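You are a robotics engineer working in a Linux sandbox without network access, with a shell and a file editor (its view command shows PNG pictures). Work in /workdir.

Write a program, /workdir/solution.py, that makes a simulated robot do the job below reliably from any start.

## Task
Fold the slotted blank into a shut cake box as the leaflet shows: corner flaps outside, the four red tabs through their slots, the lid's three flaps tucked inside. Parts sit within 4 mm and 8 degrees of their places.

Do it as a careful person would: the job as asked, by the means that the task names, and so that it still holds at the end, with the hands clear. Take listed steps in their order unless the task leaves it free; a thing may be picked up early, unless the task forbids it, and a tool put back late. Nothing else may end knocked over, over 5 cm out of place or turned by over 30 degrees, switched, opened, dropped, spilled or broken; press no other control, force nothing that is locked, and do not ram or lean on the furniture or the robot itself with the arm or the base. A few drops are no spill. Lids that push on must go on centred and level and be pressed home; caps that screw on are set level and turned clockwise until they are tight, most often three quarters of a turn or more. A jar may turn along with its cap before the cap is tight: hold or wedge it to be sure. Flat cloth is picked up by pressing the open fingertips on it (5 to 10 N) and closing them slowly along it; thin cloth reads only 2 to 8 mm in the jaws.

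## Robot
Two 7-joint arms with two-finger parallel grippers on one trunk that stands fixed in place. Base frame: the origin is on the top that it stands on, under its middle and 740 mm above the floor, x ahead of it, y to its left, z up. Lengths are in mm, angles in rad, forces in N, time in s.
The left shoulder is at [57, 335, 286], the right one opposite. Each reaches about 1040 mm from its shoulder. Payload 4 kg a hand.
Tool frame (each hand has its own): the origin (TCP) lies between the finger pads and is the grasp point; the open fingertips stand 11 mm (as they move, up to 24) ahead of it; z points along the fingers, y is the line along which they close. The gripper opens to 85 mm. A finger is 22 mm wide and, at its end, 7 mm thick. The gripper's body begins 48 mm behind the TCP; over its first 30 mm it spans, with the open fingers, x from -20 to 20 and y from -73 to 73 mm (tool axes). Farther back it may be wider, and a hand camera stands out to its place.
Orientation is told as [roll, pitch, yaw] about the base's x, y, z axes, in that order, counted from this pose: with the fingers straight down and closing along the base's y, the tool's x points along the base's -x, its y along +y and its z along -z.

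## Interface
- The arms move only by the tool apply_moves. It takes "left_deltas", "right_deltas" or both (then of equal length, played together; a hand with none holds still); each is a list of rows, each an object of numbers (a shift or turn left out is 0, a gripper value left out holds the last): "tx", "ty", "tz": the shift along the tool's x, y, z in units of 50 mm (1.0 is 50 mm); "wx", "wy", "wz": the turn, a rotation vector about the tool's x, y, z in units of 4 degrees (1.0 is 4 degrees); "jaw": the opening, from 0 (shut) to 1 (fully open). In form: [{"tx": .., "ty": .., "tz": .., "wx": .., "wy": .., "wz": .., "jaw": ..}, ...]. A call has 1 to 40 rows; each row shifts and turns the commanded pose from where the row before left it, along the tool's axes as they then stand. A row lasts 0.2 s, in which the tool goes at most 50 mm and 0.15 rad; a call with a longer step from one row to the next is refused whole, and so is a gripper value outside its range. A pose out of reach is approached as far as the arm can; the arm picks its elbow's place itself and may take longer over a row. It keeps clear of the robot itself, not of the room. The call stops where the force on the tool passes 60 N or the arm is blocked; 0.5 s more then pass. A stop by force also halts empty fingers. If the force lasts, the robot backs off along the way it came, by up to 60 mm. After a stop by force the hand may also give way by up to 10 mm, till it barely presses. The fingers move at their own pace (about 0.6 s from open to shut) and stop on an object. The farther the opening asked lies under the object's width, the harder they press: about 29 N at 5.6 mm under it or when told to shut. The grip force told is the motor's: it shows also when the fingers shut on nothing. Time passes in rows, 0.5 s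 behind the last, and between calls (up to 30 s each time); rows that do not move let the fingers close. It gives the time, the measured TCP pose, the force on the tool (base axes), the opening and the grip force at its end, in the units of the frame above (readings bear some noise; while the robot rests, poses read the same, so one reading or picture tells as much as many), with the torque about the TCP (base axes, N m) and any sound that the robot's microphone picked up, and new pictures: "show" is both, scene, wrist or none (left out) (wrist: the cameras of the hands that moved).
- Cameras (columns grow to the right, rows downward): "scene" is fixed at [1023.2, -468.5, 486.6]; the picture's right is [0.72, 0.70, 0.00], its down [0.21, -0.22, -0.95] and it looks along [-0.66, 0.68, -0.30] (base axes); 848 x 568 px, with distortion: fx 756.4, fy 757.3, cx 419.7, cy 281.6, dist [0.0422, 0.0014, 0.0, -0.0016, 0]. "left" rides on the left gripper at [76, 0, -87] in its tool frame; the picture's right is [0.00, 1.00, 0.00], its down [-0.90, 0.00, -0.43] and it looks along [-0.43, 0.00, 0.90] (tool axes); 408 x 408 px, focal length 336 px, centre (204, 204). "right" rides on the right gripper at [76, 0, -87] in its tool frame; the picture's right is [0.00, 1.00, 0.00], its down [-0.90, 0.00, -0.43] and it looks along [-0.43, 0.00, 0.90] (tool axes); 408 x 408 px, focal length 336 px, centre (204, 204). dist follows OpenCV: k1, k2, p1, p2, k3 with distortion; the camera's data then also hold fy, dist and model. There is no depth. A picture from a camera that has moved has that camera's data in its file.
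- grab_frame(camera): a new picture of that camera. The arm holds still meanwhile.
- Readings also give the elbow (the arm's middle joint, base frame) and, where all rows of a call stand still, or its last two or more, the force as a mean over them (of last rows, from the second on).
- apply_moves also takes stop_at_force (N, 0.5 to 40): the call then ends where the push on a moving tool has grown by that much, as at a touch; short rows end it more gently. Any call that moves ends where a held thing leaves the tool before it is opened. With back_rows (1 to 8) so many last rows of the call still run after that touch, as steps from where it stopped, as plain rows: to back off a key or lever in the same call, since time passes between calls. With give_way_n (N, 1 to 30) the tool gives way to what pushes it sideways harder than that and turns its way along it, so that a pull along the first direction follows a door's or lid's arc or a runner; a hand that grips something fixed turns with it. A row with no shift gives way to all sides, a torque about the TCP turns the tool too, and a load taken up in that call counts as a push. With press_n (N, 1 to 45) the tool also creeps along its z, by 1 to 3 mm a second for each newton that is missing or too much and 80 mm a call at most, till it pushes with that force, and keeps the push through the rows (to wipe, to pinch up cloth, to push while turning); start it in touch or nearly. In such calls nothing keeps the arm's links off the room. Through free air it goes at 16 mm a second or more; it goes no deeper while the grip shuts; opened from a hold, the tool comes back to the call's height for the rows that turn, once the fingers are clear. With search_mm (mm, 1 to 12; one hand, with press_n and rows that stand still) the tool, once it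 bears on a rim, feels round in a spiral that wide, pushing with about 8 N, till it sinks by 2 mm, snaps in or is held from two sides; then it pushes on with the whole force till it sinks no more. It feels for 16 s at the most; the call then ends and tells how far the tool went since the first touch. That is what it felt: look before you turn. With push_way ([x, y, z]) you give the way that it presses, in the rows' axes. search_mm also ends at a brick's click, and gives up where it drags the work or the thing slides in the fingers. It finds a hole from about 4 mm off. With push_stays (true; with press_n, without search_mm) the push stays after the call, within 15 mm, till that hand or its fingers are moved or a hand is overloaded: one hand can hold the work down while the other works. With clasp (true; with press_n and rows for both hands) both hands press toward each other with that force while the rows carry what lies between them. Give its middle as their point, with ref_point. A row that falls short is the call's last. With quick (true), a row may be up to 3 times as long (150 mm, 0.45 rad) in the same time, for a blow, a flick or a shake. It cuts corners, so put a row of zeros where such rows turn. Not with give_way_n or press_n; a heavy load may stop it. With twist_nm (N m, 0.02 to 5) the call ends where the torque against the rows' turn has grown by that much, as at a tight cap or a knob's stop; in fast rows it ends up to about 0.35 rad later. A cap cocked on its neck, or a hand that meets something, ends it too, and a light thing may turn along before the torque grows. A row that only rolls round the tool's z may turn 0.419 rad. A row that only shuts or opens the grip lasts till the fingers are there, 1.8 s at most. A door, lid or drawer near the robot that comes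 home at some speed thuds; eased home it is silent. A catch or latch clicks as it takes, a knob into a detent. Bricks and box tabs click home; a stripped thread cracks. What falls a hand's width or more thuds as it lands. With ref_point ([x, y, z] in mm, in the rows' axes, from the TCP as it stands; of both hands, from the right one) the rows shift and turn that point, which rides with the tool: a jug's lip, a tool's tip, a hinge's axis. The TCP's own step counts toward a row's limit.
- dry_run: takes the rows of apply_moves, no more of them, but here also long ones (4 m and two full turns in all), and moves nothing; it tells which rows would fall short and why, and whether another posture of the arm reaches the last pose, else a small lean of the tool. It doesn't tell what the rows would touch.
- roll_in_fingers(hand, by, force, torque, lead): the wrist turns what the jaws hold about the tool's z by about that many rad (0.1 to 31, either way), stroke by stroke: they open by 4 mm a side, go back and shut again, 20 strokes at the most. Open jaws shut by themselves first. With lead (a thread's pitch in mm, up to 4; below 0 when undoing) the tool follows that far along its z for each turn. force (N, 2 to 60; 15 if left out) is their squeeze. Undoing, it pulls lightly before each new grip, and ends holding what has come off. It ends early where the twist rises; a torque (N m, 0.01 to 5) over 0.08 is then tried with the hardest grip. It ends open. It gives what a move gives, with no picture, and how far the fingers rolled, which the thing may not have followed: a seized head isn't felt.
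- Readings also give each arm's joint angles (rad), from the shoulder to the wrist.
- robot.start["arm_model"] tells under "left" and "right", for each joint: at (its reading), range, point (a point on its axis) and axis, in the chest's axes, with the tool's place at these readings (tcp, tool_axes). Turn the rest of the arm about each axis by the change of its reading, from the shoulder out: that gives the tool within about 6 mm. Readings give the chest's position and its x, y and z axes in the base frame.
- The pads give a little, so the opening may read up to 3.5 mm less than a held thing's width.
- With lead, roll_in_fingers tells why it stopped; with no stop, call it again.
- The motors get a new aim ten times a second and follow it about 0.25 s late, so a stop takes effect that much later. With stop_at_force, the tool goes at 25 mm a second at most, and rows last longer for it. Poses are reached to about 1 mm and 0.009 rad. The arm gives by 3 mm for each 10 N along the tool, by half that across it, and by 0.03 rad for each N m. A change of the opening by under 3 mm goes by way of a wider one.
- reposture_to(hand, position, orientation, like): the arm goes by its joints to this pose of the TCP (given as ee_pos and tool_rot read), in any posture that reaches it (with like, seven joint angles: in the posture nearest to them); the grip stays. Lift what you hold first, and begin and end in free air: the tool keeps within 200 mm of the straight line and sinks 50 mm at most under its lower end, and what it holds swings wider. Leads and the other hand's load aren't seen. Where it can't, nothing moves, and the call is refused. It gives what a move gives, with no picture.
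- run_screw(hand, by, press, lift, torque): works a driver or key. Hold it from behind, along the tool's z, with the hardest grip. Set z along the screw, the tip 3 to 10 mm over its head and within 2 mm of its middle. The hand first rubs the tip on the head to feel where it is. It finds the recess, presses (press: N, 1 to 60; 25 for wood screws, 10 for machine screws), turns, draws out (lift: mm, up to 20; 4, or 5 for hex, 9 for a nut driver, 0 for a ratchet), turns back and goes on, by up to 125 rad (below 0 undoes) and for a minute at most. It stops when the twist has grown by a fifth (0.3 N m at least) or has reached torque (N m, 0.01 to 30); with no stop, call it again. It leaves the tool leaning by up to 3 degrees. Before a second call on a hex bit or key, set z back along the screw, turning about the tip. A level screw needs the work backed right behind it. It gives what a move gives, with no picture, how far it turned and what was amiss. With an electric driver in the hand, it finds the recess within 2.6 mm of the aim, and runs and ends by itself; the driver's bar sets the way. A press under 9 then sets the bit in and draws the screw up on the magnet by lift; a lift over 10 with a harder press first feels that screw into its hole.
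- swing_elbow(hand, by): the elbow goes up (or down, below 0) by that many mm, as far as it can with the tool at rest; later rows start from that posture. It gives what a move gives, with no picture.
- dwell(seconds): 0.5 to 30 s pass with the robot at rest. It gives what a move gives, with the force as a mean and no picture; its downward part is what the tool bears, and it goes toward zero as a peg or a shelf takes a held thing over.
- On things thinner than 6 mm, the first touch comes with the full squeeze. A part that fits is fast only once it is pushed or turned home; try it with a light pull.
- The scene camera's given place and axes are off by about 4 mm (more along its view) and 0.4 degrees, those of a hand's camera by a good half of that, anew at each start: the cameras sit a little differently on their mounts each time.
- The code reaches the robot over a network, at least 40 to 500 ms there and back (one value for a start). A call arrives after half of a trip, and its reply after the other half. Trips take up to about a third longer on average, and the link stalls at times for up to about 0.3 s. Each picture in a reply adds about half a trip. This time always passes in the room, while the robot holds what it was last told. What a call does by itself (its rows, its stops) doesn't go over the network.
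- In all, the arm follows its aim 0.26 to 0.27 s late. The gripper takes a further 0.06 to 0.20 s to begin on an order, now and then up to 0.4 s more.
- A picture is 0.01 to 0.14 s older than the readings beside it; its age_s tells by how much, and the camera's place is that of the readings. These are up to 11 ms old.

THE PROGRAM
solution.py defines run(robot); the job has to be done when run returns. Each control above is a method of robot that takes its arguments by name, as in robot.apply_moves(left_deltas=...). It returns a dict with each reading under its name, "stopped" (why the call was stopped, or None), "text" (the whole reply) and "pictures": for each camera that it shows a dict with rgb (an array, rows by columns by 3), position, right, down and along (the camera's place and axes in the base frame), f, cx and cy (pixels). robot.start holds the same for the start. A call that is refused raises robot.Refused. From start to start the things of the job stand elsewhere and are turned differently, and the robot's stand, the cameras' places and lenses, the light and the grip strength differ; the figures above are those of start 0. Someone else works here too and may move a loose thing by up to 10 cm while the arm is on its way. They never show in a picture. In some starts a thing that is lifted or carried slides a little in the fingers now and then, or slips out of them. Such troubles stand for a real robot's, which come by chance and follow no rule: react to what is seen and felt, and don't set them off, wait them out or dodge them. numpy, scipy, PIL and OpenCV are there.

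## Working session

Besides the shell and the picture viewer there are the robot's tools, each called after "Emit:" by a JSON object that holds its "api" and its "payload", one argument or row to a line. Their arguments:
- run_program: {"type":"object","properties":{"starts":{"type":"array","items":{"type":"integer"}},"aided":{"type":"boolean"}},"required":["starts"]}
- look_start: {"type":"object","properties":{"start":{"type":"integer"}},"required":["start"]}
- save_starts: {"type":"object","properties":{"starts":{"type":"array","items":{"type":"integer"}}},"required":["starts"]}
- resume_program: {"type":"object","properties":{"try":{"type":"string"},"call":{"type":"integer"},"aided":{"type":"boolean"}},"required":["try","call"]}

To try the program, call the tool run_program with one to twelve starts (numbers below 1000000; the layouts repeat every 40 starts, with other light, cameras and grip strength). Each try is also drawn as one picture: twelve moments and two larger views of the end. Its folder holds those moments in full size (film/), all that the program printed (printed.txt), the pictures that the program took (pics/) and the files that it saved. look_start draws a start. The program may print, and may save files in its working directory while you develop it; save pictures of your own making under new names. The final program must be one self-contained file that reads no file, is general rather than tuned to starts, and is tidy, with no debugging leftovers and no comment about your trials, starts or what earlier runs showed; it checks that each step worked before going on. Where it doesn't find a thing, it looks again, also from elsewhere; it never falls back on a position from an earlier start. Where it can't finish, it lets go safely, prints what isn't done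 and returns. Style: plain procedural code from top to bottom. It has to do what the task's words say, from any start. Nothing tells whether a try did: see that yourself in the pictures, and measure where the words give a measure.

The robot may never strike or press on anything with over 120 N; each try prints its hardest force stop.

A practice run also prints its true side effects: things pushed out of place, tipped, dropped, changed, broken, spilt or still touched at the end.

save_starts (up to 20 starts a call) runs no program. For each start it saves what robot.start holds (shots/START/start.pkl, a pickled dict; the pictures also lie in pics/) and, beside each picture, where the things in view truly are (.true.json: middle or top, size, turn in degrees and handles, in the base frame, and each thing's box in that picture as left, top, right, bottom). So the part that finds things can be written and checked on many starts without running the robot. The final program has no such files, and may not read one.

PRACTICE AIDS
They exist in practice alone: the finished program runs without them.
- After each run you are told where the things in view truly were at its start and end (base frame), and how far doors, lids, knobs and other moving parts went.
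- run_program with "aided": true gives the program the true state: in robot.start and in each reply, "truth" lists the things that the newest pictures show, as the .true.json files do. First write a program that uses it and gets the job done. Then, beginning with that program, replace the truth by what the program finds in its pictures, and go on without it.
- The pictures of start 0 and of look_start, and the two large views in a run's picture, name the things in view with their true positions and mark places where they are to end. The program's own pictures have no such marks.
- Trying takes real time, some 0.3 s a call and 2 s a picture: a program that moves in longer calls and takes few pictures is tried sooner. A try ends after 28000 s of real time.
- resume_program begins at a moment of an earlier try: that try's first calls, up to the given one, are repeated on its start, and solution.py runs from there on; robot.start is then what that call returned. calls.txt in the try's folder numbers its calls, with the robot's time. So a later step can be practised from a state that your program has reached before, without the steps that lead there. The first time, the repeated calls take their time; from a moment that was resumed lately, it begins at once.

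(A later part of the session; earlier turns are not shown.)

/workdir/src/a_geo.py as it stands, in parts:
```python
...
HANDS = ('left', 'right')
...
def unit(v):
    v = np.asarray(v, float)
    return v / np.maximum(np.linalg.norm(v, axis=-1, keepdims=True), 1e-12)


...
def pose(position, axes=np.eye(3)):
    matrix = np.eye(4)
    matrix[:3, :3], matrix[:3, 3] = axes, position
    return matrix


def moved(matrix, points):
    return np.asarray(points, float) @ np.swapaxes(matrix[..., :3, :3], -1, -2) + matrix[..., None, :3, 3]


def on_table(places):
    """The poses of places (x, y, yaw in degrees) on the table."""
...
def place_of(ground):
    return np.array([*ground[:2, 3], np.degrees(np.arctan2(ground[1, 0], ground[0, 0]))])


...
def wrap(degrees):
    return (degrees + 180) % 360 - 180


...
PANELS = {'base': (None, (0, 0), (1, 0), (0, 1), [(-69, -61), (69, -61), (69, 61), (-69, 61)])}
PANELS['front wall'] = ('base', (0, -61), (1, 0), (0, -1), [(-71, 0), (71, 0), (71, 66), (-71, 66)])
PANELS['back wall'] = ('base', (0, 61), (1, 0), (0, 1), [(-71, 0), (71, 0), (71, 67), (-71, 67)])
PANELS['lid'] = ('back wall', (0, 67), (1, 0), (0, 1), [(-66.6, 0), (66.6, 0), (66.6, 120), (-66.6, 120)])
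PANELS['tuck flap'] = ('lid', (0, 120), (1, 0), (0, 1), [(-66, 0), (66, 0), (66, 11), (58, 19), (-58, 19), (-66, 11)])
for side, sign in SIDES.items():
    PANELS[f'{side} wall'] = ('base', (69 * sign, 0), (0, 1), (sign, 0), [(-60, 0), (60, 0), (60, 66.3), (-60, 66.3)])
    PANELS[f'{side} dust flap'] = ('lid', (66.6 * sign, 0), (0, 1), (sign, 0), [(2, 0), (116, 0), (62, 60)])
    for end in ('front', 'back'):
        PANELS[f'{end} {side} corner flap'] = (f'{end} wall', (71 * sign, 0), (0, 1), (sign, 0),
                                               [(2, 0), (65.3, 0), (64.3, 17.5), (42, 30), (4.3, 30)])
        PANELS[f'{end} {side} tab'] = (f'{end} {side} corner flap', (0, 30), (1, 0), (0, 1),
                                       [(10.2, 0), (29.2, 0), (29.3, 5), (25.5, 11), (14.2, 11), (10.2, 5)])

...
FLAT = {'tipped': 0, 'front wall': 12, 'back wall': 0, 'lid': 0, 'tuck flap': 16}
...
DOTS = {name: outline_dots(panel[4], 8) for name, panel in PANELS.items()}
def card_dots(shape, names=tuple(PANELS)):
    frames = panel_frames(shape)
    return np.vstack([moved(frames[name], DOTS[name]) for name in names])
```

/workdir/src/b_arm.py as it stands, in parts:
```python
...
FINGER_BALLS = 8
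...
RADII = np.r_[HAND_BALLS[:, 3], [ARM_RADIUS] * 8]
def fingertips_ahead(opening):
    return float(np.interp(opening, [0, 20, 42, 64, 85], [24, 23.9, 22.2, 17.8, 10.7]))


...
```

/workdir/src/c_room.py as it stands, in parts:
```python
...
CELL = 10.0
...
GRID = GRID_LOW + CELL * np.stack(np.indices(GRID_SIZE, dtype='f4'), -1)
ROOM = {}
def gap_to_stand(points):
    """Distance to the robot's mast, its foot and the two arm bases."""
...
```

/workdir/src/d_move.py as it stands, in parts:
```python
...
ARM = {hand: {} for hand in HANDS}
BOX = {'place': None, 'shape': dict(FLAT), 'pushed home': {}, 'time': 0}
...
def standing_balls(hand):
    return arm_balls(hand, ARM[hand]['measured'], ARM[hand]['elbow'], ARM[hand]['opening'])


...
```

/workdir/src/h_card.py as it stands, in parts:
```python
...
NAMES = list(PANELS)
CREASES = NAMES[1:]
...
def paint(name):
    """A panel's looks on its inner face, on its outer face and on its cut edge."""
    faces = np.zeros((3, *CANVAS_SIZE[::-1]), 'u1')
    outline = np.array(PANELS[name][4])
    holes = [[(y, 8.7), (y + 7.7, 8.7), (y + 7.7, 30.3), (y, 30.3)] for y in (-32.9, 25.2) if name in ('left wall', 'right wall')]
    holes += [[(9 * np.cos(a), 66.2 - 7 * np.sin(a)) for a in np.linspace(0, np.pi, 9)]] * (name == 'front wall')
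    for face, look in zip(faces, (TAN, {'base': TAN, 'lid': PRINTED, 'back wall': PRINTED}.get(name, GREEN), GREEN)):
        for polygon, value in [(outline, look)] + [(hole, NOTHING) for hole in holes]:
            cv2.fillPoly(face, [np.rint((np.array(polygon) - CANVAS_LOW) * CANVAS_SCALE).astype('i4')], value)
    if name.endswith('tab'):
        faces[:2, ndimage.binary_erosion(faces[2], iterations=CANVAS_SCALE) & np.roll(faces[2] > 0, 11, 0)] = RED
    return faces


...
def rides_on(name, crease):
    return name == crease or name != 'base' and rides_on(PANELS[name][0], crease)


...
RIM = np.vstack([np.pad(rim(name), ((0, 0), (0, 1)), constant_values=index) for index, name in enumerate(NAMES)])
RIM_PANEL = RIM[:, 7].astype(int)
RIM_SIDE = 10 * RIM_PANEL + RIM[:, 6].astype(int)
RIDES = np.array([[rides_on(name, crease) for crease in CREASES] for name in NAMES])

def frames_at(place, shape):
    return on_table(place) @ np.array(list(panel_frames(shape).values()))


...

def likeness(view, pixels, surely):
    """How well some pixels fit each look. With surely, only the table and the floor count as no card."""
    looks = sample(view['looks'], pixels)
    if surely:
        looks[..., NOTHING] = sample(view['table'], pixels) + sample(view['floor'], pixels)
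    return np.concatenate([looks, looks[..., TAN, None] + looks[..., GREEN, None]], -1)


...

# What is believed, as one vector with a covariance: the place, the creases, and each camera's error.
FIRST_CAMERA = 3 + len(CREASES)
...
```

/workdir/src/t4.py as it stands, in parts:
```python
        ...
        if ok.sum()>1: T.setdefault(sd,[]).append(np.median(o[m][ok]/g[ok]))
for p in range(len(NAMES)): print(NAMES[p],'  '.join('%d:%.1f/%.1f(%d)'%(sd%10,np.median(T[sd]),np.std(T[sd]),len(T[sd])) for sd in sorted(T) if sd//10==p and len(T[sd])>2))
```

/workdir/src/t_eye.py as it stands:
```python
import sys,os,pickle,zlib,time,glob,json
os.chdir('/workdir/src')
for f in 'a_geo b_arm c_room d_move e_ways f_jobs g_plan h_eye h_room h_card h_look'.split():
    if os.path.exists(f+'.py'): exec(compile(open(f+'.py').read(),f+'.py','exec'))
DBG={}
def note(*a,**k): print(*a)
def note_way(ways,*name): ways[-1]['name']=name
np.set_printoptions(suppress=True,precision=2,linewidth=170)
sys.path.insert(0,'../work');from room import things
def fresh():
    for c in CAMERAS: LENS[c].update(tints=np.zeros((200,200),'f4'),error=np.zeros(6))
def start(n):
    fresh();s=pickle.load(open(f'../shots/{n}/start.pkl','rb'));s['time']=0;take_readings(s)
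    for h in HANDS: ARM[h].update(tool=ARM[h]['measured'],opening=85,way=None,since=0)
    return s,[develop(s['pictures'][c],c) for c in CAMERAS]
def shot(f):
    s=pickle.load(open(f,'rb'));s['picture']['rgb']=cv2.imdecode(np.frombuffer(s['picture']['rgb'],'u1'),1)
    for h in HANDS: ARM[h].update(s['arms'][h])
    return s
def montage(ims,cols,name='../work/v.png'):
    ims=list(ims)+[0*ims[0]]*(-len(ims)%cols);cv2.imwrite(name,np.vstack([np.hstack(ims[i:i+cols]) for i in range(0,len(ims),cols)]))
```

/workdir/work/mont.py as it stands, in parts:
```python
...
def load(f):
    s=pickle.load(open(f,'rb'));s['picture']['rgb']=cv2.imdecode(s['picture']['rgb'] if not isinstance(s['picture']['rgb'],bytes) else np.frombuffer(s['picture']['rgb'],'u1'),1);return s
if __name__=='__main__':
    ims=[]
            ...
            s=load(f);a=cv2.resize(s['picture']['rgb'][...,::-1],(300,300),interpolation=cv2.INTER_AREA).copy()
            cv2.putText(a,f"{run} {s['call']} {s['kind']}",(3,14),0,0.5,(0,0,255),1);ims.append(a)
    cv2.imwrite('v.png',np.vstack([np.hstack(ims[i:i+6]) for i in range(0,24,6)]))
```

```bash
cd /workdir/src; python3 - <<'E'
s=open('a_geo.py').read()
s=s.replace("[(-66, 0), (66, 0), (66, 11), (58, 19), (-58, 19), (-66, 11)]","[(-63, 0), (63, 0), (63, 13), (56.5, 19.6), (-56.5, 19.6), (-63, 13)]")
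s=s.replace("[(-71, 0), (71, 0), (71, 66), (-71, 66)]","[(-70.7, 0), (70.7, 0), (70.7, 66.5), (-70.7, 66.5)]")
s=s.replace("[(-60, 0), (60, 0), (60, 66.3), (-60, 66.3)]","[(-59.7, 0), (59.7, 0), (59.7, 66.7), (-59.7, 66.7)]")
s=s.replace("[(2, 0), (116, 0), (62, 60)]","[(1.8, 0), (116.8, 0), (62.2, 60.7)]")
s=s.replace("[(2, 0), (65.3, 0), (64.3, 17.5), (42, 30), (4.3, 30)]","[(2, 0), (65.7, 0), (64.7, 17.3), (42.5, 29.7), (4.3, 29.7)]")
s=s.replace("[(10.2, 0), (29.2, 0), (29.3, 5), (25.5, 11), (14.2, 11), (10.2, 5)]","[(9.8, 0), (28.6, 0), (28.6, 5), (25.2, 11.3), (13.7, 11.3), (9.8, 5)]")
open('a_geo.py','w').write(s)
E
cat > h_eye.py <<'E'


# ---------------------------------------------------------------- pictures

# Colours as log(red / green), log(blue / green), counted from those of the table's top.
PALETTE = {'table': (0, 0), 'white': (0.05, 0.02), 'floor': (0.10, -0.11), 'card': (0.20, -0.30), 'mast': (0, 0.16)}
NOTHING, TAN, GREEN, RED, PRINTED = range(5)
CAMERAS = ('scene', *HANDS)
CAMERA_MOUNT = pose([75.7, 0, -86.9], np.array([[0, -0.9027, -0.4303], [1, 0, 0], [0, -0.4303, 0.9027]]))
LENS = {camera: {'tints': np.zeros((200, 200), 'f4'), 'error': np.zeros(6)} for camera in CAMERAS}


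def step_up(values, middle, width):
    return np.clip(0.5 + (values - middle) / width, 0, 1)


def tints_of(rgb, blur):
    logs = np.log(cv2.GaussianBlur(rgb, (0, 0), blur) + 4)
    return logs[..., ::2] - logs[..., 1:2]


def colour_cast(camera):
    """The table's colour in a camera: the shift that best lays the palette over all that it has seen."""
    shares = cv2.GaussianBlur(LENS[camera]['tints'], (0, 0), 1) ** 0.4
    match = sum(np.roll(shares, np.rint(-100 * np.array(tint)).astype(int), (0, 1)) * (1 + (name == 'table'))
                for name, tint in PALETTE.items())
    return np.array(np.unravel_index(np.argmax(match), match.shape), 'f4') / 100 - 0.995


def camera_pose(view):
    error = LENS[view['camera']]['error']
    return view['pose'] @ pose(error[:3], Rotation.from_rotvec(error[3:], degrees=True).as_matrix())


def project(view, points):
    """The pixels of some points, and how far ahead of the camera they lie."""
    camera = camera_pose(view)
    local = (points - camera[:3, 3]) @ camera[:3, :3]
    return view['f'] * local[..., :2] / np.maximum(local[..., 2:], 1) + view['centre'], local[..., 2]


def sample(image, pixels):
    """An image's values at an array of pixels; 0 outside of it."""
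    flat = pixels.reshape(-1, 2).astype('f4').clip(-9, 9999)
    rows = np.pad(flat, ((0, 512 - len(flat) % 512), (0, 0))).reshape(-1, 512, 2)
    values = cv2.remap(image, rows, None, cv2.INTER_LINEAR)
    return values.reshape(-1, *image.shape[2:])[:len(flat)].reshape(*pixels.shape[:-1], *image.shape[2:])


def finger_mask(view, hand):
    """The pixels that a hand's fingers and their links cover."""
    mask, half, tip = np.zeros(view['rgb'].shape[:2], 'u1'), ARM[hand]['gap'] / 2, fingertips_ahead(ARM[hand]['gap'])
    finger = [(12, half - 1.5, tip + 1.5), (12, half + 9, tip + 1.5), (15, half + 16, tip - 9), (15, half + 18, tip - 44),
              (12, half - 1.5, tip - 44)]
    links = [(21, half, tip - 36), (21, half + 22, tip - 36), (21, 76, tip - 72), (21, 0, tip - 82)]
    for part, side in itertools.product((finger, links), (1, -1)):
        corners = [(face * x, side * y, z) for x, y, z in part for face in (1, -1)]
        pixels, depths = project(view, moved(ARM[hand]['measured'], corners))
        if depths.min() > 10:
            cv2.fillConvexPoly(mask, cv2.convexHull(np.rint(pixels).astype('i4')), 1)
    return mask


def ball_mask(view, centres, radii):
    mask = np.zeros(view['rgb'].shape[:2], 'u1')
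    for pixel, depth, radius in zip(*project(view, centres), radii):
        if depth > radius + 5:
            stretch = np.sqrt(1 + ((pixel - view['centre']) ** 2).sum() / view['f'] ** 2)
            size = stretch * view['f'] * radius / np.sqrt(depth ** 2 - radius ** 2)
            if stretch < 2.5:
                cv2.circle(mask, pixel.astype(int).tolist(), int(size), 1, -1)
    return mask


def take_view(picture, camera):
    """A picture without its distortion, with the camera's data and with what the robot hides of it."""
    rgb, f, centre = np.ascontiguousarray(picture['rgb']), picture['f'], np.array([picture['cx'], picture['cy']])
    if picture.get('dist') is not None:
        lens = [np.array([[f, 0, centre[0]], [0, fy, centre[1]], [0, 0, 1]]) for fy in (picture['fy'], f)]
        rgb = cv2.undistort(rgb, lens[0], np.array(picture['dist'], float), None, lens[1])
    view = {'camera': camera, 'f': f, 'centre': centre - 0.5, 'rgb': rgb.astype('f4'),
            'pose': pose(picture['position'], np.column_stack([picture[name] for name in ('right', 'down', 'along')]))}
    if camera in HANDS:
        view['pose'][:3, 3] = (ARM[camera]['measured'] @ CAMERA_MOUNT)[:3, 3]
    view['fingers'] = finger_mask(view, 'left') | finger_mask(view, 'right')
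    view['arms'] = np.max([ball_mask(view, standing_balls(hand)[FINGER_BALLS - 2:], RADII[FINGER_BALLS - 2:] + 5)
                           for hand in HANDS if hand != camera], 0)
    usable = ((view['fingers'] | view['arms']) == 0) & (rgb.max(-1) > 35) & (rgb.max(-1) < 250)
    LENS[camera]['tints'] += np.histogram2d(*tints_of(view['rgb'], 1.6)[usable][::3].T, bins=200, range=[(-1, 1)] * 2)[0]
    return view


def develop(view):
    """Adds how much each pixel looks like card, like the table or like the floor, and whether it is in plain sight."""
    cast = colour_cast(view['camera'])
    soft, (warm, blue) = tints_of(view['rgb'], 1.6) - cast, np.moveaxis(tints_of(view['rgb'], 0.7) - cast, -1, 0)
    red, green = step_up(warm, 0.55, 0.3), step_up(-warm, 0.3, 0.3)
    tan = step_up(1.55 * warm - 2.3 * blue, 0.67, 0.3) * (1 - red) * (1 - green)
    lit = (view['rgb'][..., 1] > 30 + 35 * view['arms']) & (view['fingers'] == 0)
    for name, reach in (('table', 0.024), ('floor', 0.035)):
        view[name] = lit * step_up(-np.linalg.norm(soft - np.float32(PALETTE[name]), axis=-1), -reach, 0.012)
    hidden = view['fingers'] | view['arms'] | ball_mask(view, ROOM['screens'], np.full(len(ROOM['screens']), 1.8 * CELL))
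    view['looks'] = np.dstack([1 - tan - green - red, tan, green, red])
    view['open'] = np.maximum.reduce([1 - hidden, view['table'], view['floor'], 1 - view['looks'][..., NOTHING]])
    return view
E
python3 - <<'E'
s=open('/workdir/src/h_card.py').read()
a=s.index("def likeness(")
s=s[:a]+'''def likeness(view, pixels, plain=1.0):
    """How well some pixels fit each look. Those that show neither card, table nor floor fit no card by so much."""
    looks = sample(view['looks'], pixels)
    if plain < 1:
        looks[..., NOTHING] = np.maximum(sample(view['table'], pixels) + sample(view['floor'], pixels),
                                         plain * looks[..., NOTHING] * sample(view['open'], pixels))
    return np.concatenate([looks, looks[..., TAN, None] + looks[..., GREEN, None]], -1)


def picked(scores, looks):
    return np.take_along_axis(scores, looks[..., None].astype(int), -1)[..., 0]


def lid_lies_flat(shape):
    return shape['tipped'] == shape['back wall']


def with_crease(shape, crease, angle):
    """A shape with one crease turned. While the lid lies on the table, the back crease tips the tray."""
    return {**shape, crease: angle, **({'tipped': angle} if crease == 'back wall' and lid_lies_flat(shape) else {})}


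def riders(crease):
    """The way in which each panel goes round with a crease: 1, 0 or -1."""
    return RIDES[:, CREASES.index(crease)] - 1 * (crease == 'back wall' and lid_lies_flat(BOX['shape']))


def on_the_table(crease):
    shape = BOX['shape']
    return lid_lies_flat(shape) and (crease == 'lid' or crease == 'back wall' and shape['tipped'] in (0, 90))


# What is believed, as one vector with a covariance: the place, the creases, and each camera's error.
FIRST_CAMERA = 3 + len(CREASES)
FIRST_DOUBT = np.r_[8, 8, 4, [1.5] * len(CREASES), [4, 4, 7, 0.4, 0.4, 0.4], [2.5, 2.5, 2.5, 0.25, 0.25, 0.25] * 2]
DRIFT = np.r_[0.2, 0.2, 0.1, [0.4] * len(CREASES), [0.1, 0.1, 0.1, 0.01, 0.01, 0.01] * 3]
DOUBT = {'covariance': np.diag(FIRST_DOUBT ** 2), 'unseen': {}}
ANGLES = np.arange(0.0, 130, 3)


def belief():
    return np.r_[BOX['place'], [BOX['shape'][name] for name in CREASES], *[LENS[camera]['error'] for camera in CAMERAS]]


def believe(vector):
    BOX['place'] = vector[:3].copy()
    for crease, angle in zip(CREASES, vector[3:FIRST_CAMERA].tolist()):
        if not on_the_table(crease):
            BOX['shape'] = with_crease(BOX['shape'], crease, angle)
    for camera, error in zip(CAMERAS, vector[FIRST_CAMERA:].reshape(-1, 6)):
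        LENS[camera]['error'] = error.copy()


def doubt(mm=0.0, creases=()):
    """Widens the doubt about the place, and marks creases as having to be seen anew."""
    extra = np.r_[mm, mm, mm / 2, [6 * (name in creases) for name in CREASES], [0] * 18]
    DOUBT['covariance'] = DOUBT['covariance'] + np.diag(extra ** 2)
    DOUBT['unseen'].update({name: np.zeros(len(ANGLES)) for name in CREASES if name in creases})


def visible_edges(view, skipped=()):
    """Points on the card's edges that a view should show: their pixels and normals, the looks expected across
    them, how the belief moves them, and their weights."""
    frames, camera = frames_at(BOX['place'], BOX['shape']), camera_pose(view)
    points = moved(frames[RIM_PANEL], RIM[:, None, :3])[:, 0]
    pixels, depths = project(view, points)
    along = project(view, moved(frames[RIM_PANEL], RIM[:, None, :3] + RIM[:, None, 3:6])[:, 0])[0] - pixels
    normals = unit(along[:, ::-1] * [1, -1])
    shown = (depths > 40) & (sample(view['open'], pixels[:, None] + np.array([[-5], [0], [5]]) * normals[:, None]).min(1) > 0.5)
    shown &= (np.linalg.norm(along, axis=1) * depths / view['f'] > 0.2) & ~np.any([riders(name)[RIM_PANEL] for name in skipped], 0)
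    shown[shown] = cast(view, pixels[shown], frames)[1] > depths[shown] - 5
    expected = np.zeros((len(points), 15), 'u1')
    expected[shown] = cast(view, pixels[shown, None] + np.linspace(-3.5, 3.5, 15)[:, None] * normals[shown, None], frames)[0]
    shown &= (expected[:, :, None] != expected[:, None]).mean((1, 2)) > 0.25
    points, pixels, depths, normals, expected = (array[shown] for array in (points, pixels, depths, normals, expected))
    local = (points - camera[:3, 3]) @ camera[:3, :3]
    pull = np.c_[normals, -(normals * local[:, :2]).sum(1) / depths] * (view['f'] / depths)[:, None]
    push, jacobian = pull @ camera[:3, :3].T, np.zeros((len(points), len(FIRST_DOUBT)))
    jacobian[:, :3] = np.c_[push[:, :2], np.radians(np.cross(points - [*BOX['place'][:2], 0], push)[:, 2])]
    for index, (crease, frame) in enumerate(zip(CREASES, frames[1:]), 3):
        turning = np.cross(points - frame[:3, 3], push) @ np.cross(frame[:3, 1], frame[:3, 2])
        jacobian[:, index] = np.radians(turning) * riders(crease)[RIM_PANEL[shown]] * (not on_the_table(crease))
    first = FIRST_CAMERA + 6 * CAMERAS.index(view['camera'])
    jacobian[:, first:first + 6] = np.c_[-pull, np.radians(np.cross(pull, local))]
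    sharing = np.bincount(RIM_SIDE[shown])[RIM_SIDE[shown]]
    return pixels, normals, expected, jacobian, 1 / (0.5 ** 2 + sharing * (0.3 ** 2 + (0.35 * view['f'] / depths) ** 2))


def match_profiles(view, pixels, normals, expected, reach):
    """Slides the looks expected across some edges along their normals. Colours tell which edge it is; as
    they bleed into shadows, the contrast then tells just where it lies. Returns offsets, and which were found."""
    steps = np.arange(-2 * reach - 6, 2 * reach + 7) / 2
    lines = pixels[:, None] + np.arange(-2 * reach - 13, 2 * reach + 14)[:, None] / 2 * normals[:, None]
    scores = likeness(view, lines)
    match = np.mean([picked(scores[:, k:k + len(steps)], expected[:, k, None]) for k in range(15)], 0)
    rough = np.argmax(match - 0.12 * np.abs(steps) / reach, 1)
    colours = np.lib.stride_tricks.sliding_window_view(sample(view['rgb'], lines), 15, 1)
    parts = (expected[..., None] == np.arange(5)).astype('f4')
    parts = (parts - parts.mean(1, keepdims=True)) / np.sqrt(parts.sum(1, keepdims=True) + 0.5)
    contrast = np.sqrt(((colours @ parts[:, None]) ** 2).sum((2, 3)))
    near = (np.abs(steps - steps[rough, None]) <= 3) & (match > match.max(1, keepdims=True) - 0.35)
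    best = np.argmax(contrast * near, 1).clip(1, len(steps) - 2)
    before, peak, after = contrast[np.arange(len(best))[:, None], best[:, None] + [-1, 0, 1]].T
    offsets = steps[best] + 0.25 * ((after - before) / np.maximum(2 * peak - before - after, 1e-3)).clip(-2, 2)
    return offsets, (match.max(1) > 0.72) & (peak >= np.maximum(before, after)) & (peak > 8) & (np.abs(offsets) < reach)


def fit_edges(view, prior, reaches, skipped=()):
    """Moves the belief to suit a view's edges. Returns the new covariance, and which edge points then fit."""
    trust = np.linalg.inv(DOUBT['covariance'])
    for reach in reaches:
        *profiles, jacobian, weights = visible_edges(view, skipped)
        offsets, found = match_profiles(view, *profiles, reach)
        change, start = np.zeros(len(prior)), belief()
        for scale in np.geomspace(reach, 1 + reach / 8, 6):
            firm = weights * found / (1 + ((offsets - jacobian @ change) / scale) ** 2) ** 2
            sureness = trust + jacobian.T * firm @ jacobian
            change = np.linalg.solve(sureness, jacobian.T @ (firm * offsets) + trust @ (prior - start))
        believe(start + change)
    return np.linalg.inv(sureness), found & (np.abs(offsets - jacobian @ change) < 1.8)


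def pixels_round(view, points, most):
    """A grid over the part of a view that some points take up, and the area that each grid point stands for."""
    pixels, depths = project(view, points)
    size = np.array(view['open'].shape[::-1]) - 1
    low, high = (pixels.min(0) - 3).clip(0, size), (pixels.max(0) + 3).clip(0, size)
    step = max(1.0, np.sqrt(np.prod(high - low) / most))
    grid = np.moveaxis(np.mgrid[low[0]:high[0]:step, low[1]:high[1]:step], 0, -1).reshape(-1, 2)
    return grid[:len(grid) * (depths.min() > 20)], step ** 2


def scan_crease(view, crease):
    """For each angle of a crease, how many of a view's pixels would show what they do."""
    moving = np.flatnonzero(riders(crease))
    sweep = [frames_at(BOX['place'], with_crease(BOX['shape'], crease, angle)) for angle in ANGLES]
    reached = np.vstack([moved(frames[panel], DOTS[NAMES[panel]][::2]) for frames in sweep[::4] for panel in moving])
    pixels, area = pixels_round(view, reached, 3000)
    scores = likeness(view, pixels, 0.4 * (view['camera'] in HANDS))
    others, behind = cast(view, pixels, sweep[0], np.flatnonzero(riders(crease) == 0))
    drawn = [cast(view, pixels, frames, moving) for frames in sweep]
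    return area * np.array([picked(scores, np.where(depths < behind, looks, others)).sum() for looks, depths in drawn])


def scan_creases(view):
    """Turns each crease to the angle that the pictures speak for. Returns those that were turned."""
    turned = []
    for crease in CREASES:
        if crease == 'lid' and on_the_table(crease):
            continue
        scores, off = scan_crease(view, crease), np.abs(ANGLES - BOX['shape'][crease])
        if crease in DOUBT['unseen']:
            scores = DOUBT['unseen'][crease] = DOUBT['unseen'][crease] + scores
        slack = 4 + 250 / DOTS[crease][:, 1].max()
        needed = 30 + 0.05 * np.ptp(scores) if crease in DOUBT['unseen'] else 80 + 0.25 * np.ptp(scores)
        if scores.max() - scores[off <= slack].max() > needed:
            best = ANGLES[np.argmax(scores - 0.002 * np.ptp(scores) * off)]
            if crease == 'back wall' and lid_lies_flat(BOX['shape']):
                best = 0 if best < 10 else 90 if best > 80 else best
            note('      scan', view['camera'], crease, '%.0f -> %.0f' % (BOX['shape'][crease], best), 'gain %.0f of %.0f' % (scores.max() - scores[off <= slack].max(), np.ptp(scores)))
            BOX['shape'] = with_crease(BOX['shape'], crease, float(best))
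            doubt(0, [crease])
            DOUBT['unseen'][crease] = scores
            turned.append(crease)
    return turned


def crease_is_plain(crease):
    """Whether the pictures rule out every far angle of a crease and pin its edges down."""
    scores, length = DOUBT['unseen'][crease], DOTS[crease][:, 1].max()
    off, index = np.abs(ANGLES - BOX['shape'][crease]), 3 + CREASES.index(crease)
    spread = np.sqrt(DOUBT['covariance'][index, index]) * (not on_the_table(crease))
    return scores[off < 5].max() - scores[off > 12 + 300 / length].max() > 30 and spread < 0.6 + 50 / length


def agreement(view):
    """How many pixels in the card's outline show what they should, and how many something else for sure."""
    pixels, area = pixels_round(view, moved(on_table(BOX['place']), card_dots(BOX['shape'])[::3]), 6000)
    looks, scores = cast(view, pixels, frames_at(BOX['place'], BOX['shape']))[0], likeness(view, pixels, 0)
    agree = picked(scores, looks)[looks > 0].sum()
    return area * agree, area * (scores[looks > 0, :PRINTED].sum() - agree)


def observe(view, scan):
    """Takes a view into the belief, unless it gainsays it. Returns whether it did."""
    prior, before = belief(), (dict(BOX['shape']), dict(DOUBT['unseen']))
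    DOUBT['covariance'] = DOUBT['covariance'] + np.diag(DRIFT ** 2)
    fit_edges(view, prior, (18, 8), DOUBT['unseen'])
    for crease in scan_creases(view) if scan else ():
        prior[3 + CREASES.index(crease)] = BOX['shape'][crease]
    covariance, fitting = fit_edges(view, prior, (10, 5, 3) if DOUBT['unseen'] else (4, 3))
    agree, clash = agreement(view)
    note_fit(view, fitting, agree, clash)
    if clash > 0.1 * agree + 150 or fitting.sum() < 0.4 * len(fitting) - 12:
        believe(prior)
        BOX['shape'], DOUBT['unseen'] = before
        return False
    DOUBT['covariance'] = covariance
    DOUBT['unseen'] = {crease: scores for crease, scores in DOUBT['unseen'].items() if not crease_is_plain(crease)}
    return True
'''
s=s.replace("RIDES = np.array([[rides_on(name, crease) for crease in CREASES] for name in NAMES])","RIDES = np.array([[rides_on(name, crease) for crease in CREASES] for name in NAMES], int)")
open('/workdir/src/h_card.py','w').write(s)
E
cat > t3.py <<'E'
from t_eye import *
run=sys.argv[1];fs=sorted(glob.glob(f'../runs/{run}/shot_*.pkl'));fresh();ims=[]
ROOM['screens']=GRID[::2,::2,::2][(np.abs(gap_to_stand(GRID[::2,::2,::2])+10)<11)&(GRID[::2,::2,::2,2]<400)]
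def brief(n): return ''.join(w[0] for w in n.split())
FIT={}
def note_fit(v,f,a,c): FIT.update(t='%d/%d clash %.2f'%(f.sum(),len(f),c/max(a,1)),share=f.mean() if len(f) else 1,clash=c/max(a,1))
def draw(s,v,size=408):
    H,W=v['table'].shape;px=np.moveaxis(np.mgrid[:H,:W][::-1],0,-1).astype('f4');L=cast(v,px,frames_at(BOX['place'],BOX['shape']))[0]
    im=v['rgb'][...,::-1].astype('u1').copy();im[v['open']<0.5,0]=160;e=(L!=np.roll(L,1,0))|(L!=np.roll(L,1,1));im[e]=(255,0,255)
    if W>408:
        c=project(v,np.array([*BOX['place'][:2],30]))[0].astype(int).clip(140,[W-140,H-140]);im=im[c[1]-140:c[1]+140,c[0]-140:c[0]+140]
    im=cv2.resize(im,(size,size));cv2.putText(im,f"{s['call']} {s['kind']}",(3,14),0,0.5,(0,0,255),1);return im
if __name__=='__main__':
  show=set(map(int,sys.argv[2:]));first=True;E=[];H={};kind='';T=time.time()
  for f in fs[:14]: s=shot(f);take_view(s['picture'],s['camera'])
  for f in fs:
    s=shot(f)
    if s['kind']=='start' and s['camera']!='scene' or s['kind']=='survey': continue
    if show and s['call']>max(show): break
    v=develop(take_view(s['picture'],s['camera']))
    if first: BOX['place']=s['true'][:3]+[3,-3,2];BOX['shape']=dict(FLAT);first=False;last=s['true'][:3];tip=0
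    if s['shape']['tipped']!=tip: tip=s['shape']['tipped'];BOX['shape'].update({'tipped':tip,'back wall':90});doubt(3)
    if np.abs(s['place']-last).max()>3: BOX['place']=place_of(on_table(BOX['place'])@np.linalg.inv(on_table(last))@on_table(s['place']));doubt(5)
    last=s['true'][:3]
    if s['kind']=='inspect' and kind!='inspect':
        ch=[n for n in s['names'] if n!='tipped'];BOX['shape'].update({n:s['shape'][n] for n in ch if not on_the_table(n)});doubt(2,ch)
    elif s['kind'] in('aim','inspect'): doubt(1.5)
    kind=s['kind'];ok=observe(v,kind in('inspect','stock'));e=BOX['place']-s['true'][:3];e[2]=wrap(e[2]);sd=np.sqrt(np.diag(DOUBT['covariance']))
    bad={brief(n):(round(BOX['shape'][n]),round(a)) for n,a in s['now'].items() if abs(BOX['shape'][n]-a)>(8 if 'tab' in n else 5 if 'corner' in n or 'tuck' in n else 2.5)}
    E.append((kind,*e))
    if kind=='stock':
        for n,a in s['now'].items(): H.setdefault(n.split()[-1] if 'flap' not in n else n.split()[-2],[]).append(BOX['shape'][n]-a)
    if 'v' in os.environ or not ok or np.abs(e).max()>1.5 or FIT['share']<.55 or FIT['clash']>.04 or kind=='stock' and (bad or DOUBT['unseen']): print(s['call'],kind,s['camera'],ok,FIT['t'],e.round(1),bad,'unseen',[brief(n) for n in DOUBT['unseen']])
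    if s['call'] in show: ims.append(draw(s,v))
  print('t',time.time()-T,{c:LENS[c]['error'] for c in CAMERAS})
  for k in('aim','inspect','stock'): a=np.array([e[1:] for e in E if e[0]==k]);print(k,a.mean(0),a.std(0),np.abs(a).max(0))
  print({k:'%.1f/%.1f'%(np.mean(a),np.std(a)) for k,a in H.items()})
  if ims: montage(ims,4)
E
for r in 33 0; do OMP_NUM_THREADS=1 python3 t3.py 032_start$r 2>&1 | grep -v Warn > ../work/o$r.txt & done; wait; cat ../work/o33.txt ../work/o0.txt | cut -c1-190
```

```text
Traceback (most recent call last):
  File "/workdir/src/t3.py", line 28, in <module>
    kind=s['kind'];ok=observe(v,kind in('inspect','stock'));e=BOX['place']-s['true'][:3];e[2]=wrap(e[2]);sd=np.sqrt(np.diag(DOUBT['covariance']))
                      ~~~~~~~^^^^^^^^^^^^^^^^^^^^^^^^^^^^^^
  File "h_card.py", line 261, in observe
    note_fit(view, fitting, agree, clash)
    ^^^^^^^^
NameError: name 'note_fit' is not defined. Did you mean: 'note_way'?
Traceback (most recent call last):
  File "/workdir/src/t3.py", line 28, in <module>
    kind=s['kind'];ok=observe(v,kind in('inspect','stock'));e=BOX['place']-s['true'][:3];e[2]=wrap(e[2]);sd=np.sqrt(np.diag(DOUBT['covariance']))
                      ~~~~~~~^^^^^^^^^^^^^^^^^^^^^^^^^^^^^^
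  File "h_card.py", line 261, in observe
    note_fit(view, fitting, agree, clash)
    ^^^^^^^^
NameError: name 'note_fit' is not defined. Did you mean: 'note_way'?
```

```bash
cd /workdir/src; grep -E "^FIT=|^def note_fit|^def brief" t3.py >> t_eye.py; sed -i '/^FIT=/d;/^def note_fit/d;/^def brief/d' t3.py
for r in 33 0; do OMP_NUM_THREADS=1 python3 t3.py 032_start$r 2>&1 | grep -v Warn > ../work/o$r.txt & done; wait; cat ../work/o33.txt ../work/o0.txt | cut -c1-190 | head -120
```

```text
0 start scene True 312/351 clash 0.01 [ 2.2 -0.2  0.2] {} unseen []
14 stock scene True 311/350 clash 0.01 [ 2.8 -1.   0.2] {} unseen []
54 stock scene True 225/312 clash 0.02 [ 0.1 -0.2  0. ] {'lw': (96, 90)} unseen []
56 aim left True 135/204 clash 0.08 [ 0.  -0.2 -0.1] {'lw': (96, 90)} unseen []
68 inspect left True 131/194 clash 0.06 [ 0.1  0.1 -0.2] {'lw': (96, 90)} unseen ['rw']
70 stock scene True 290/355 clash 0.02 [ 0.1  0.1 -0.1] {'lw': (94, 90)} unseen []
80 inspect right True 127/189 clash 0.04 [ 0.2 -0.3  0.1] {'lw': (94, 90)} unseen ['blt']
85 stock scene True 289/360 clash 0.02 [-0.1 -0.2  0. ] {} unseen ['blt']
101 stock scene True 289/361 clash 0.02 [0.1 0.4 0. ] {'frt': (82, 90), 'blt': (80, 89)} unseen ['frt']
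116 stock scene True 283/355 clash 0.02 [-0.1  0.3  0. ] {'blt': (78, 89)} unseen ['frt']
131 stock scene True 285/358 clash 0.02 [-0.   0.3 -0.1] {'flt': (82, 67), 'blt': (77, 89)} unseen ['frt', 'flt']
145 stock scene True 283/352 clash 0.02 [ 0.3  0.1 -0.1] {'blt': (77, 89)} unseen ['frt', 'flt']
152 aim right True 58/108 clash 0.01 [-1.2  0.4  0.3] {'blt': (77, 89)} unseen ['frt', 'flt']
160 stock scene True 281/349 clash 0.02 [-0.2  0.4  0.1] {'blt': (72, 88)} unseen ['frt', 'flt']
175 stock scene True 268/359 clash 0.02 [ 0.4 -0.  -0.2] {'brt': (91, 67), 'blt': (70, 88)} unseen ['frt', 'flt']
189 inspect left False 10/80 clash 0.02 [-0.3 -0.7 -0.2] {'blt': (70, 88), 'brt': (91, 67)} unseen ['frt', 'flt', 'fw', 'frcf']
194 stock scene True 281/351 clash 0.01 [-0.2  0.3 -0.1] {'brt': (91, 67), 'blt': (70, 88)} unseen ['frt', 'flt', 'frcf']
215 stock scene True 281/377 clash 0.01 [ 0.5  0.4 -0.1] {'brt': (90, 67), 'blt': (69, 88)} unseen []
238 stock scene True 382/466 clash 0.01 [-0.3  0.3  0. ] {'brt': (90, 67), 'blt': (69, 88)} unseen ['blcf']
244 stock scene True 405/493 clash 0.01 [ 0.8 -0.8 -0.4] {'brt': (90, 67), 'blt': (69, 88)} unseen ['blcf']
262 stock scene True 454/495 clash 0.01 [-0.6 -0.7 -0.1] {'brt': (90, 68)} unseen []
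272 inspect right True 79/155 clash 0.02 [ 0.1 -0.2 -0.4] {'brt': (90, 68)} unseen []
277 stock scene True 419/502 clash 0.01 [-0.9 -0.1  0. ] {'brt': (90, 68), 'tf': (89, 83)} unseen []
294 stock scene True 349/501 clash 0.02 [-0.4 -1.1 -0.1] {'frcf': (89, 53), 'brt': (90, 68), 'brcf': (92, 51), 'blt': (69, 88), 'tf': (89, 83)} unseen []
      scan right back right corner flap 92 -> 51 gain 605 of 1645
311 stock scene True 377/550 clash 0.02 [-0.9 -0.8 -0. ] {'frcf': (86, 92), 'brt': (90, 68)} unseen ['frcf']
329 stock scene True 427/551 clash 0.01 [-0.7 -0.2 -0.1] {'brt': (89, 68)} unseen []
344 stock scene True 458/561 clash 0.01 [-0.9 -0.1 -0.2] {'brt': (89, 68), 'blt': (69, 88)} unseen []
346 aim left True 78/143 clash 0.01 [-1.6  0.8  0.2] {'brt': (89, 68), 'blt': (69, 88)} unseen []
351 stock scene True 328/448 clash 0.02 [-2.6  1.2 -0.6] {'brt': (89, 68), 'blt': (69, 88)} unseen []
354 aim right False 46/148 clash 0.02 [-2.5  1.2 -0.6] {'brt': (89, 68), 'blt': (69, 88)} unseen []
t 88.79369640350342 {'scene': array([-2.  ,  8.  ,  1.26,  0.68,  0.34,  0.07]), 'left': array([-1.58,  1.34,  1.04, -0.07,  0.02,  0.13]), 'right': array([ 0.7 , -0.88,  2.18, -0.13,  0.08,
aim [-0.46  0.04 -0.05] [0.55 0.46 0.19] [2.53 1.45 0.6 ]
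inspect [-0.35 -0.03 -0.06] [0.53 0.45 0.2 ] [1.39 1.02 0.52]
stock [-0.13 -0.09 -0.07] [0.93 0.54 0.17] [2.84 1.16 0.63]
{'tab': '0.6/13.4', 'dust': '-0.0/0.5', 'corner': '1.3/6.2', 'wall': '0.0/1.0', 'lid': '-0.0/0.0', 'tuck': '1.0/2.9'}
0 start scene True 371/429 clash 0.03 [-1.   1.9  0.3] {} unseen []
15 stock scene True 369/427 clash 0.03 [-1.2  2.   0.3] {} unseen []
17 calib left True 258/264 clash 0.01 [ 1.2  2.6 -0. ] {} unseen []
83 stock scene True 405/470 clash 0.03 [-0.2  0.   0. ] {'frt': (82, 90)} unseen ['frt']
90 stock scene True 357/469 clash 0.04 [-0.6  0.4 -0.4] {'lw': (96, 90)} unseen ['frt']
97 aim left True 142/172 clash 0.04 [ 0.5  0.5 -0.1] {'lw': (96, 90)} unseen ['frt']
100 inspect left True 141/191 clash 0.05 [ 0.2  0.4 -0.1] {'lw': (96, 90)} unseen ['frt', 'blt']
106 stock scene True 344/458 clash 0.04 [-0.2  0.2 -0.2] {'lw': (96, 90)} unseen ['frt']
116 inspect left True 94/117 clash 0.10 [-0.3  0.7 -0.5] {'lw': (95, 90), 'flcf': (11, 5), 'frt': (82, 90)} unseen ['frt', 'flt']
119 inspect right True 78/149 clash 0.01 [-0.2  0.2 -0.3] {'lw': (95, 90), 'frt': (82, 90), 'flcf': (10, 5)} unseen ['frt', 'flt']
122 stock scene True 347/458 clash 0.03 [-0.3  0.1 -0.2] {'flcf': (10, 5)} unseen ['frt']
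124 aim left True 15/56 clash 0.01 [-0.4 -0.2  0.2] {'flcf': (10, 5)} unseen ['frt']
134 inspect left True 15/58 clash 0.01 [ 0.4  0.3 -0.1] {'flcf': (10, 5)} unseen ['frt', 'brt']
136 stock scene True 346/460 clash 0.03 [ 0.1  0.2 -0.2] {'flcf': (10, 5)} unseen ['frt']
142 aim right True 66/146 clash 0.01 [ 0.5  0.5 -0.1] {'flcf': (10, 5)} unseen ['frt']
145 inspect right True 52/105 clash 0.01 [ 0.1  0.9 -0.1] {'flcf': (10, 5), 'brt': (80, 31)} unseen ['frt']
150 stock scene True 331/449 clash 0.03 [-0.2  0.  -0. ] {'brt': (80, 31)} unseen ['frt']
159 inspect right True 137/221 clash 0.03 [-1.7  0.8 -0.4] {'brt': (81, 31)} unseen ['frt']
164 stock scene True 335/459 clash 0.04 [-0.1 -0.1 -0. ] {'brt': (81, 31)} unseen ['frt']
166 aim left True 84/178 clash 0.01 [ 0.1  0.2 -0.2] {'brt': (81, 31)} unseen ['frt']
      scan right back right tab 81 -> 9 gain 239 of 352
179 inspect left True 65/137 clash 0.01 [-0.1 -0.1 -0.2] {'brt': (8, 31)} unseen ['brt']
181 stock scene True 349/485 clash 0.03 [ 0.3  0.  -0.4] {'brt': (15, 31)} unseen []
183 aim left True 75/158 clash 0.01 [-0.1  0.4 -0.6] {'brt': (15, 31)} unseen []
187 stock scene True 420/523 clash 0.03 [ 1.  -0.8  0.1] {'brt': (15, 31)} unseen []
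208 stock scene True 422/522 clash 0.03 [ 0.6 -0.4 -0.1] {'brt': (16, 31)} unseen []
241 aim right True 93/132 clash 0.05 [-0.7 -0.8  0.1] {'brt': (16, 31)} unseen []
      scan right back right corner flap 90 -> 51 gain 503 of 1935
254 stock scene True 439/495 clash 0.02 [ 0.1 -0.8 -0. ] {} unseen ['brcf']
      scan right back right corner flap 90 -> 51 gain 474 of 1901
264 inspect right True 118/160 clash 0.04 [-0.4 -0.6 -0. ] {'frcf': (91, 54)} unseen []
      scan left front right corner flap 91 -> 54 gain 1238 of 2562
286 stock scene True 433/492 clash 0.02 [ 0.5 -0.9 -0.2] {} unseen ['frcf']
292 aim right True 102/168 clash 0.04 [ 0.3 -0.7 -0.1] {} unseen ['frcf']
      scan right back right corner flap 90 -> 54 gain 497 of 1975
      scan right back right corner flap 90 -> 51 gain 500 of 2037
330 aim right True 107/176 clash 0.04 [ 0.1 -0.3  0. ] {} unseen []
      scan right back right corner flap 90 -> 51 gain 510 of 2028
t 85.54817700386047 {'scene': array([-2.37,  2.44, -6.07, -0.13,  0.19, -0.67]), 'left': array([-2.13, -1.36, -1.37, -0.16,  0.35, -0.1 ]), 'right': array([ 2.  , -1.  , -2.13,  0.13, -0.04,
aim [ 0.   -0.11 -0.06] [0.39 0.46 0.15] [1.01 1.02 0.57]
inspect [-0.05 -0.13 -0.07] [0.47 0.51 0.19] [1.67 1.29 0.47]
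stock [ 0.04 -0.19 -0.11] [0.47 0.64 0.18] [1.18 1.95 0.45]
{'tab': '-2.0/11.1', 'dust': '0.4/0.2', 'corner': '1.1/1.4', 'wall': '-0.2/1.1', 'lid': '-0.0/0.1', 'tuck': '0.7/1.6'}
```

```bash
cd /workdir/src; cat > t5.py <<'E'
from t_eye import *
run=sys.argv[1];L=pickle.load(open(f'../work/lens{run}.pkl','rb'));LENS.update(L);ims=[];ROOM['screens']=np.zeros((0,3))
for c in sys.argv[2:]:
    s=shot(glob.glob(f'../runs/032_start{run}/shot_{int(c):03d}_*.pkl')[0]);v=develop(take_view(s['picture'],s['camera']))
    BOX['place']=s['true'][:3].copy();BOX['shape']={**s['shape'],**s['now'],'tipped':s['true'][3]}
    px,n,e,J,w=visible_edges(v);o,f=match_profiles(v,px,n,e,4);a=s['picture']['rgb'][...,::-1].copy();l=v['looks'];b=(l[...,1:]@np.array([[80,170,220],[0,160,0],[0,0,255]])+v['table'][...,None]*60).clip(0,255).astype('u1')
    a=(255*(a/255)**0.6).astype('u1');m=v['fingers'];a[(m!=np.roll(m,1,0))|(m!=np.roll(m,1,1))]=(255,255,0);b[v['open']<.5,0]=150
    a,b=[cv2.resize(i,None,fx=1.2,fy=1.2,interpolation=cv2.INTER_LINEAR) for i in(a,b)]
    for p,k,d in zip(px*1.2+.1,f,o):
        cv2.circle(b,p.round().astype(int).tolist(),1,(255,0,255) if not k else (255,255,255) if abs(d)<1.8 else (255,255,0),-1)
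    ims+=[a,b]
montage(ims[::2]+ims[1::2],len(ims)//2)
E
python3 t5.py 33 189 354 126 170
```

```text
(no output)
```

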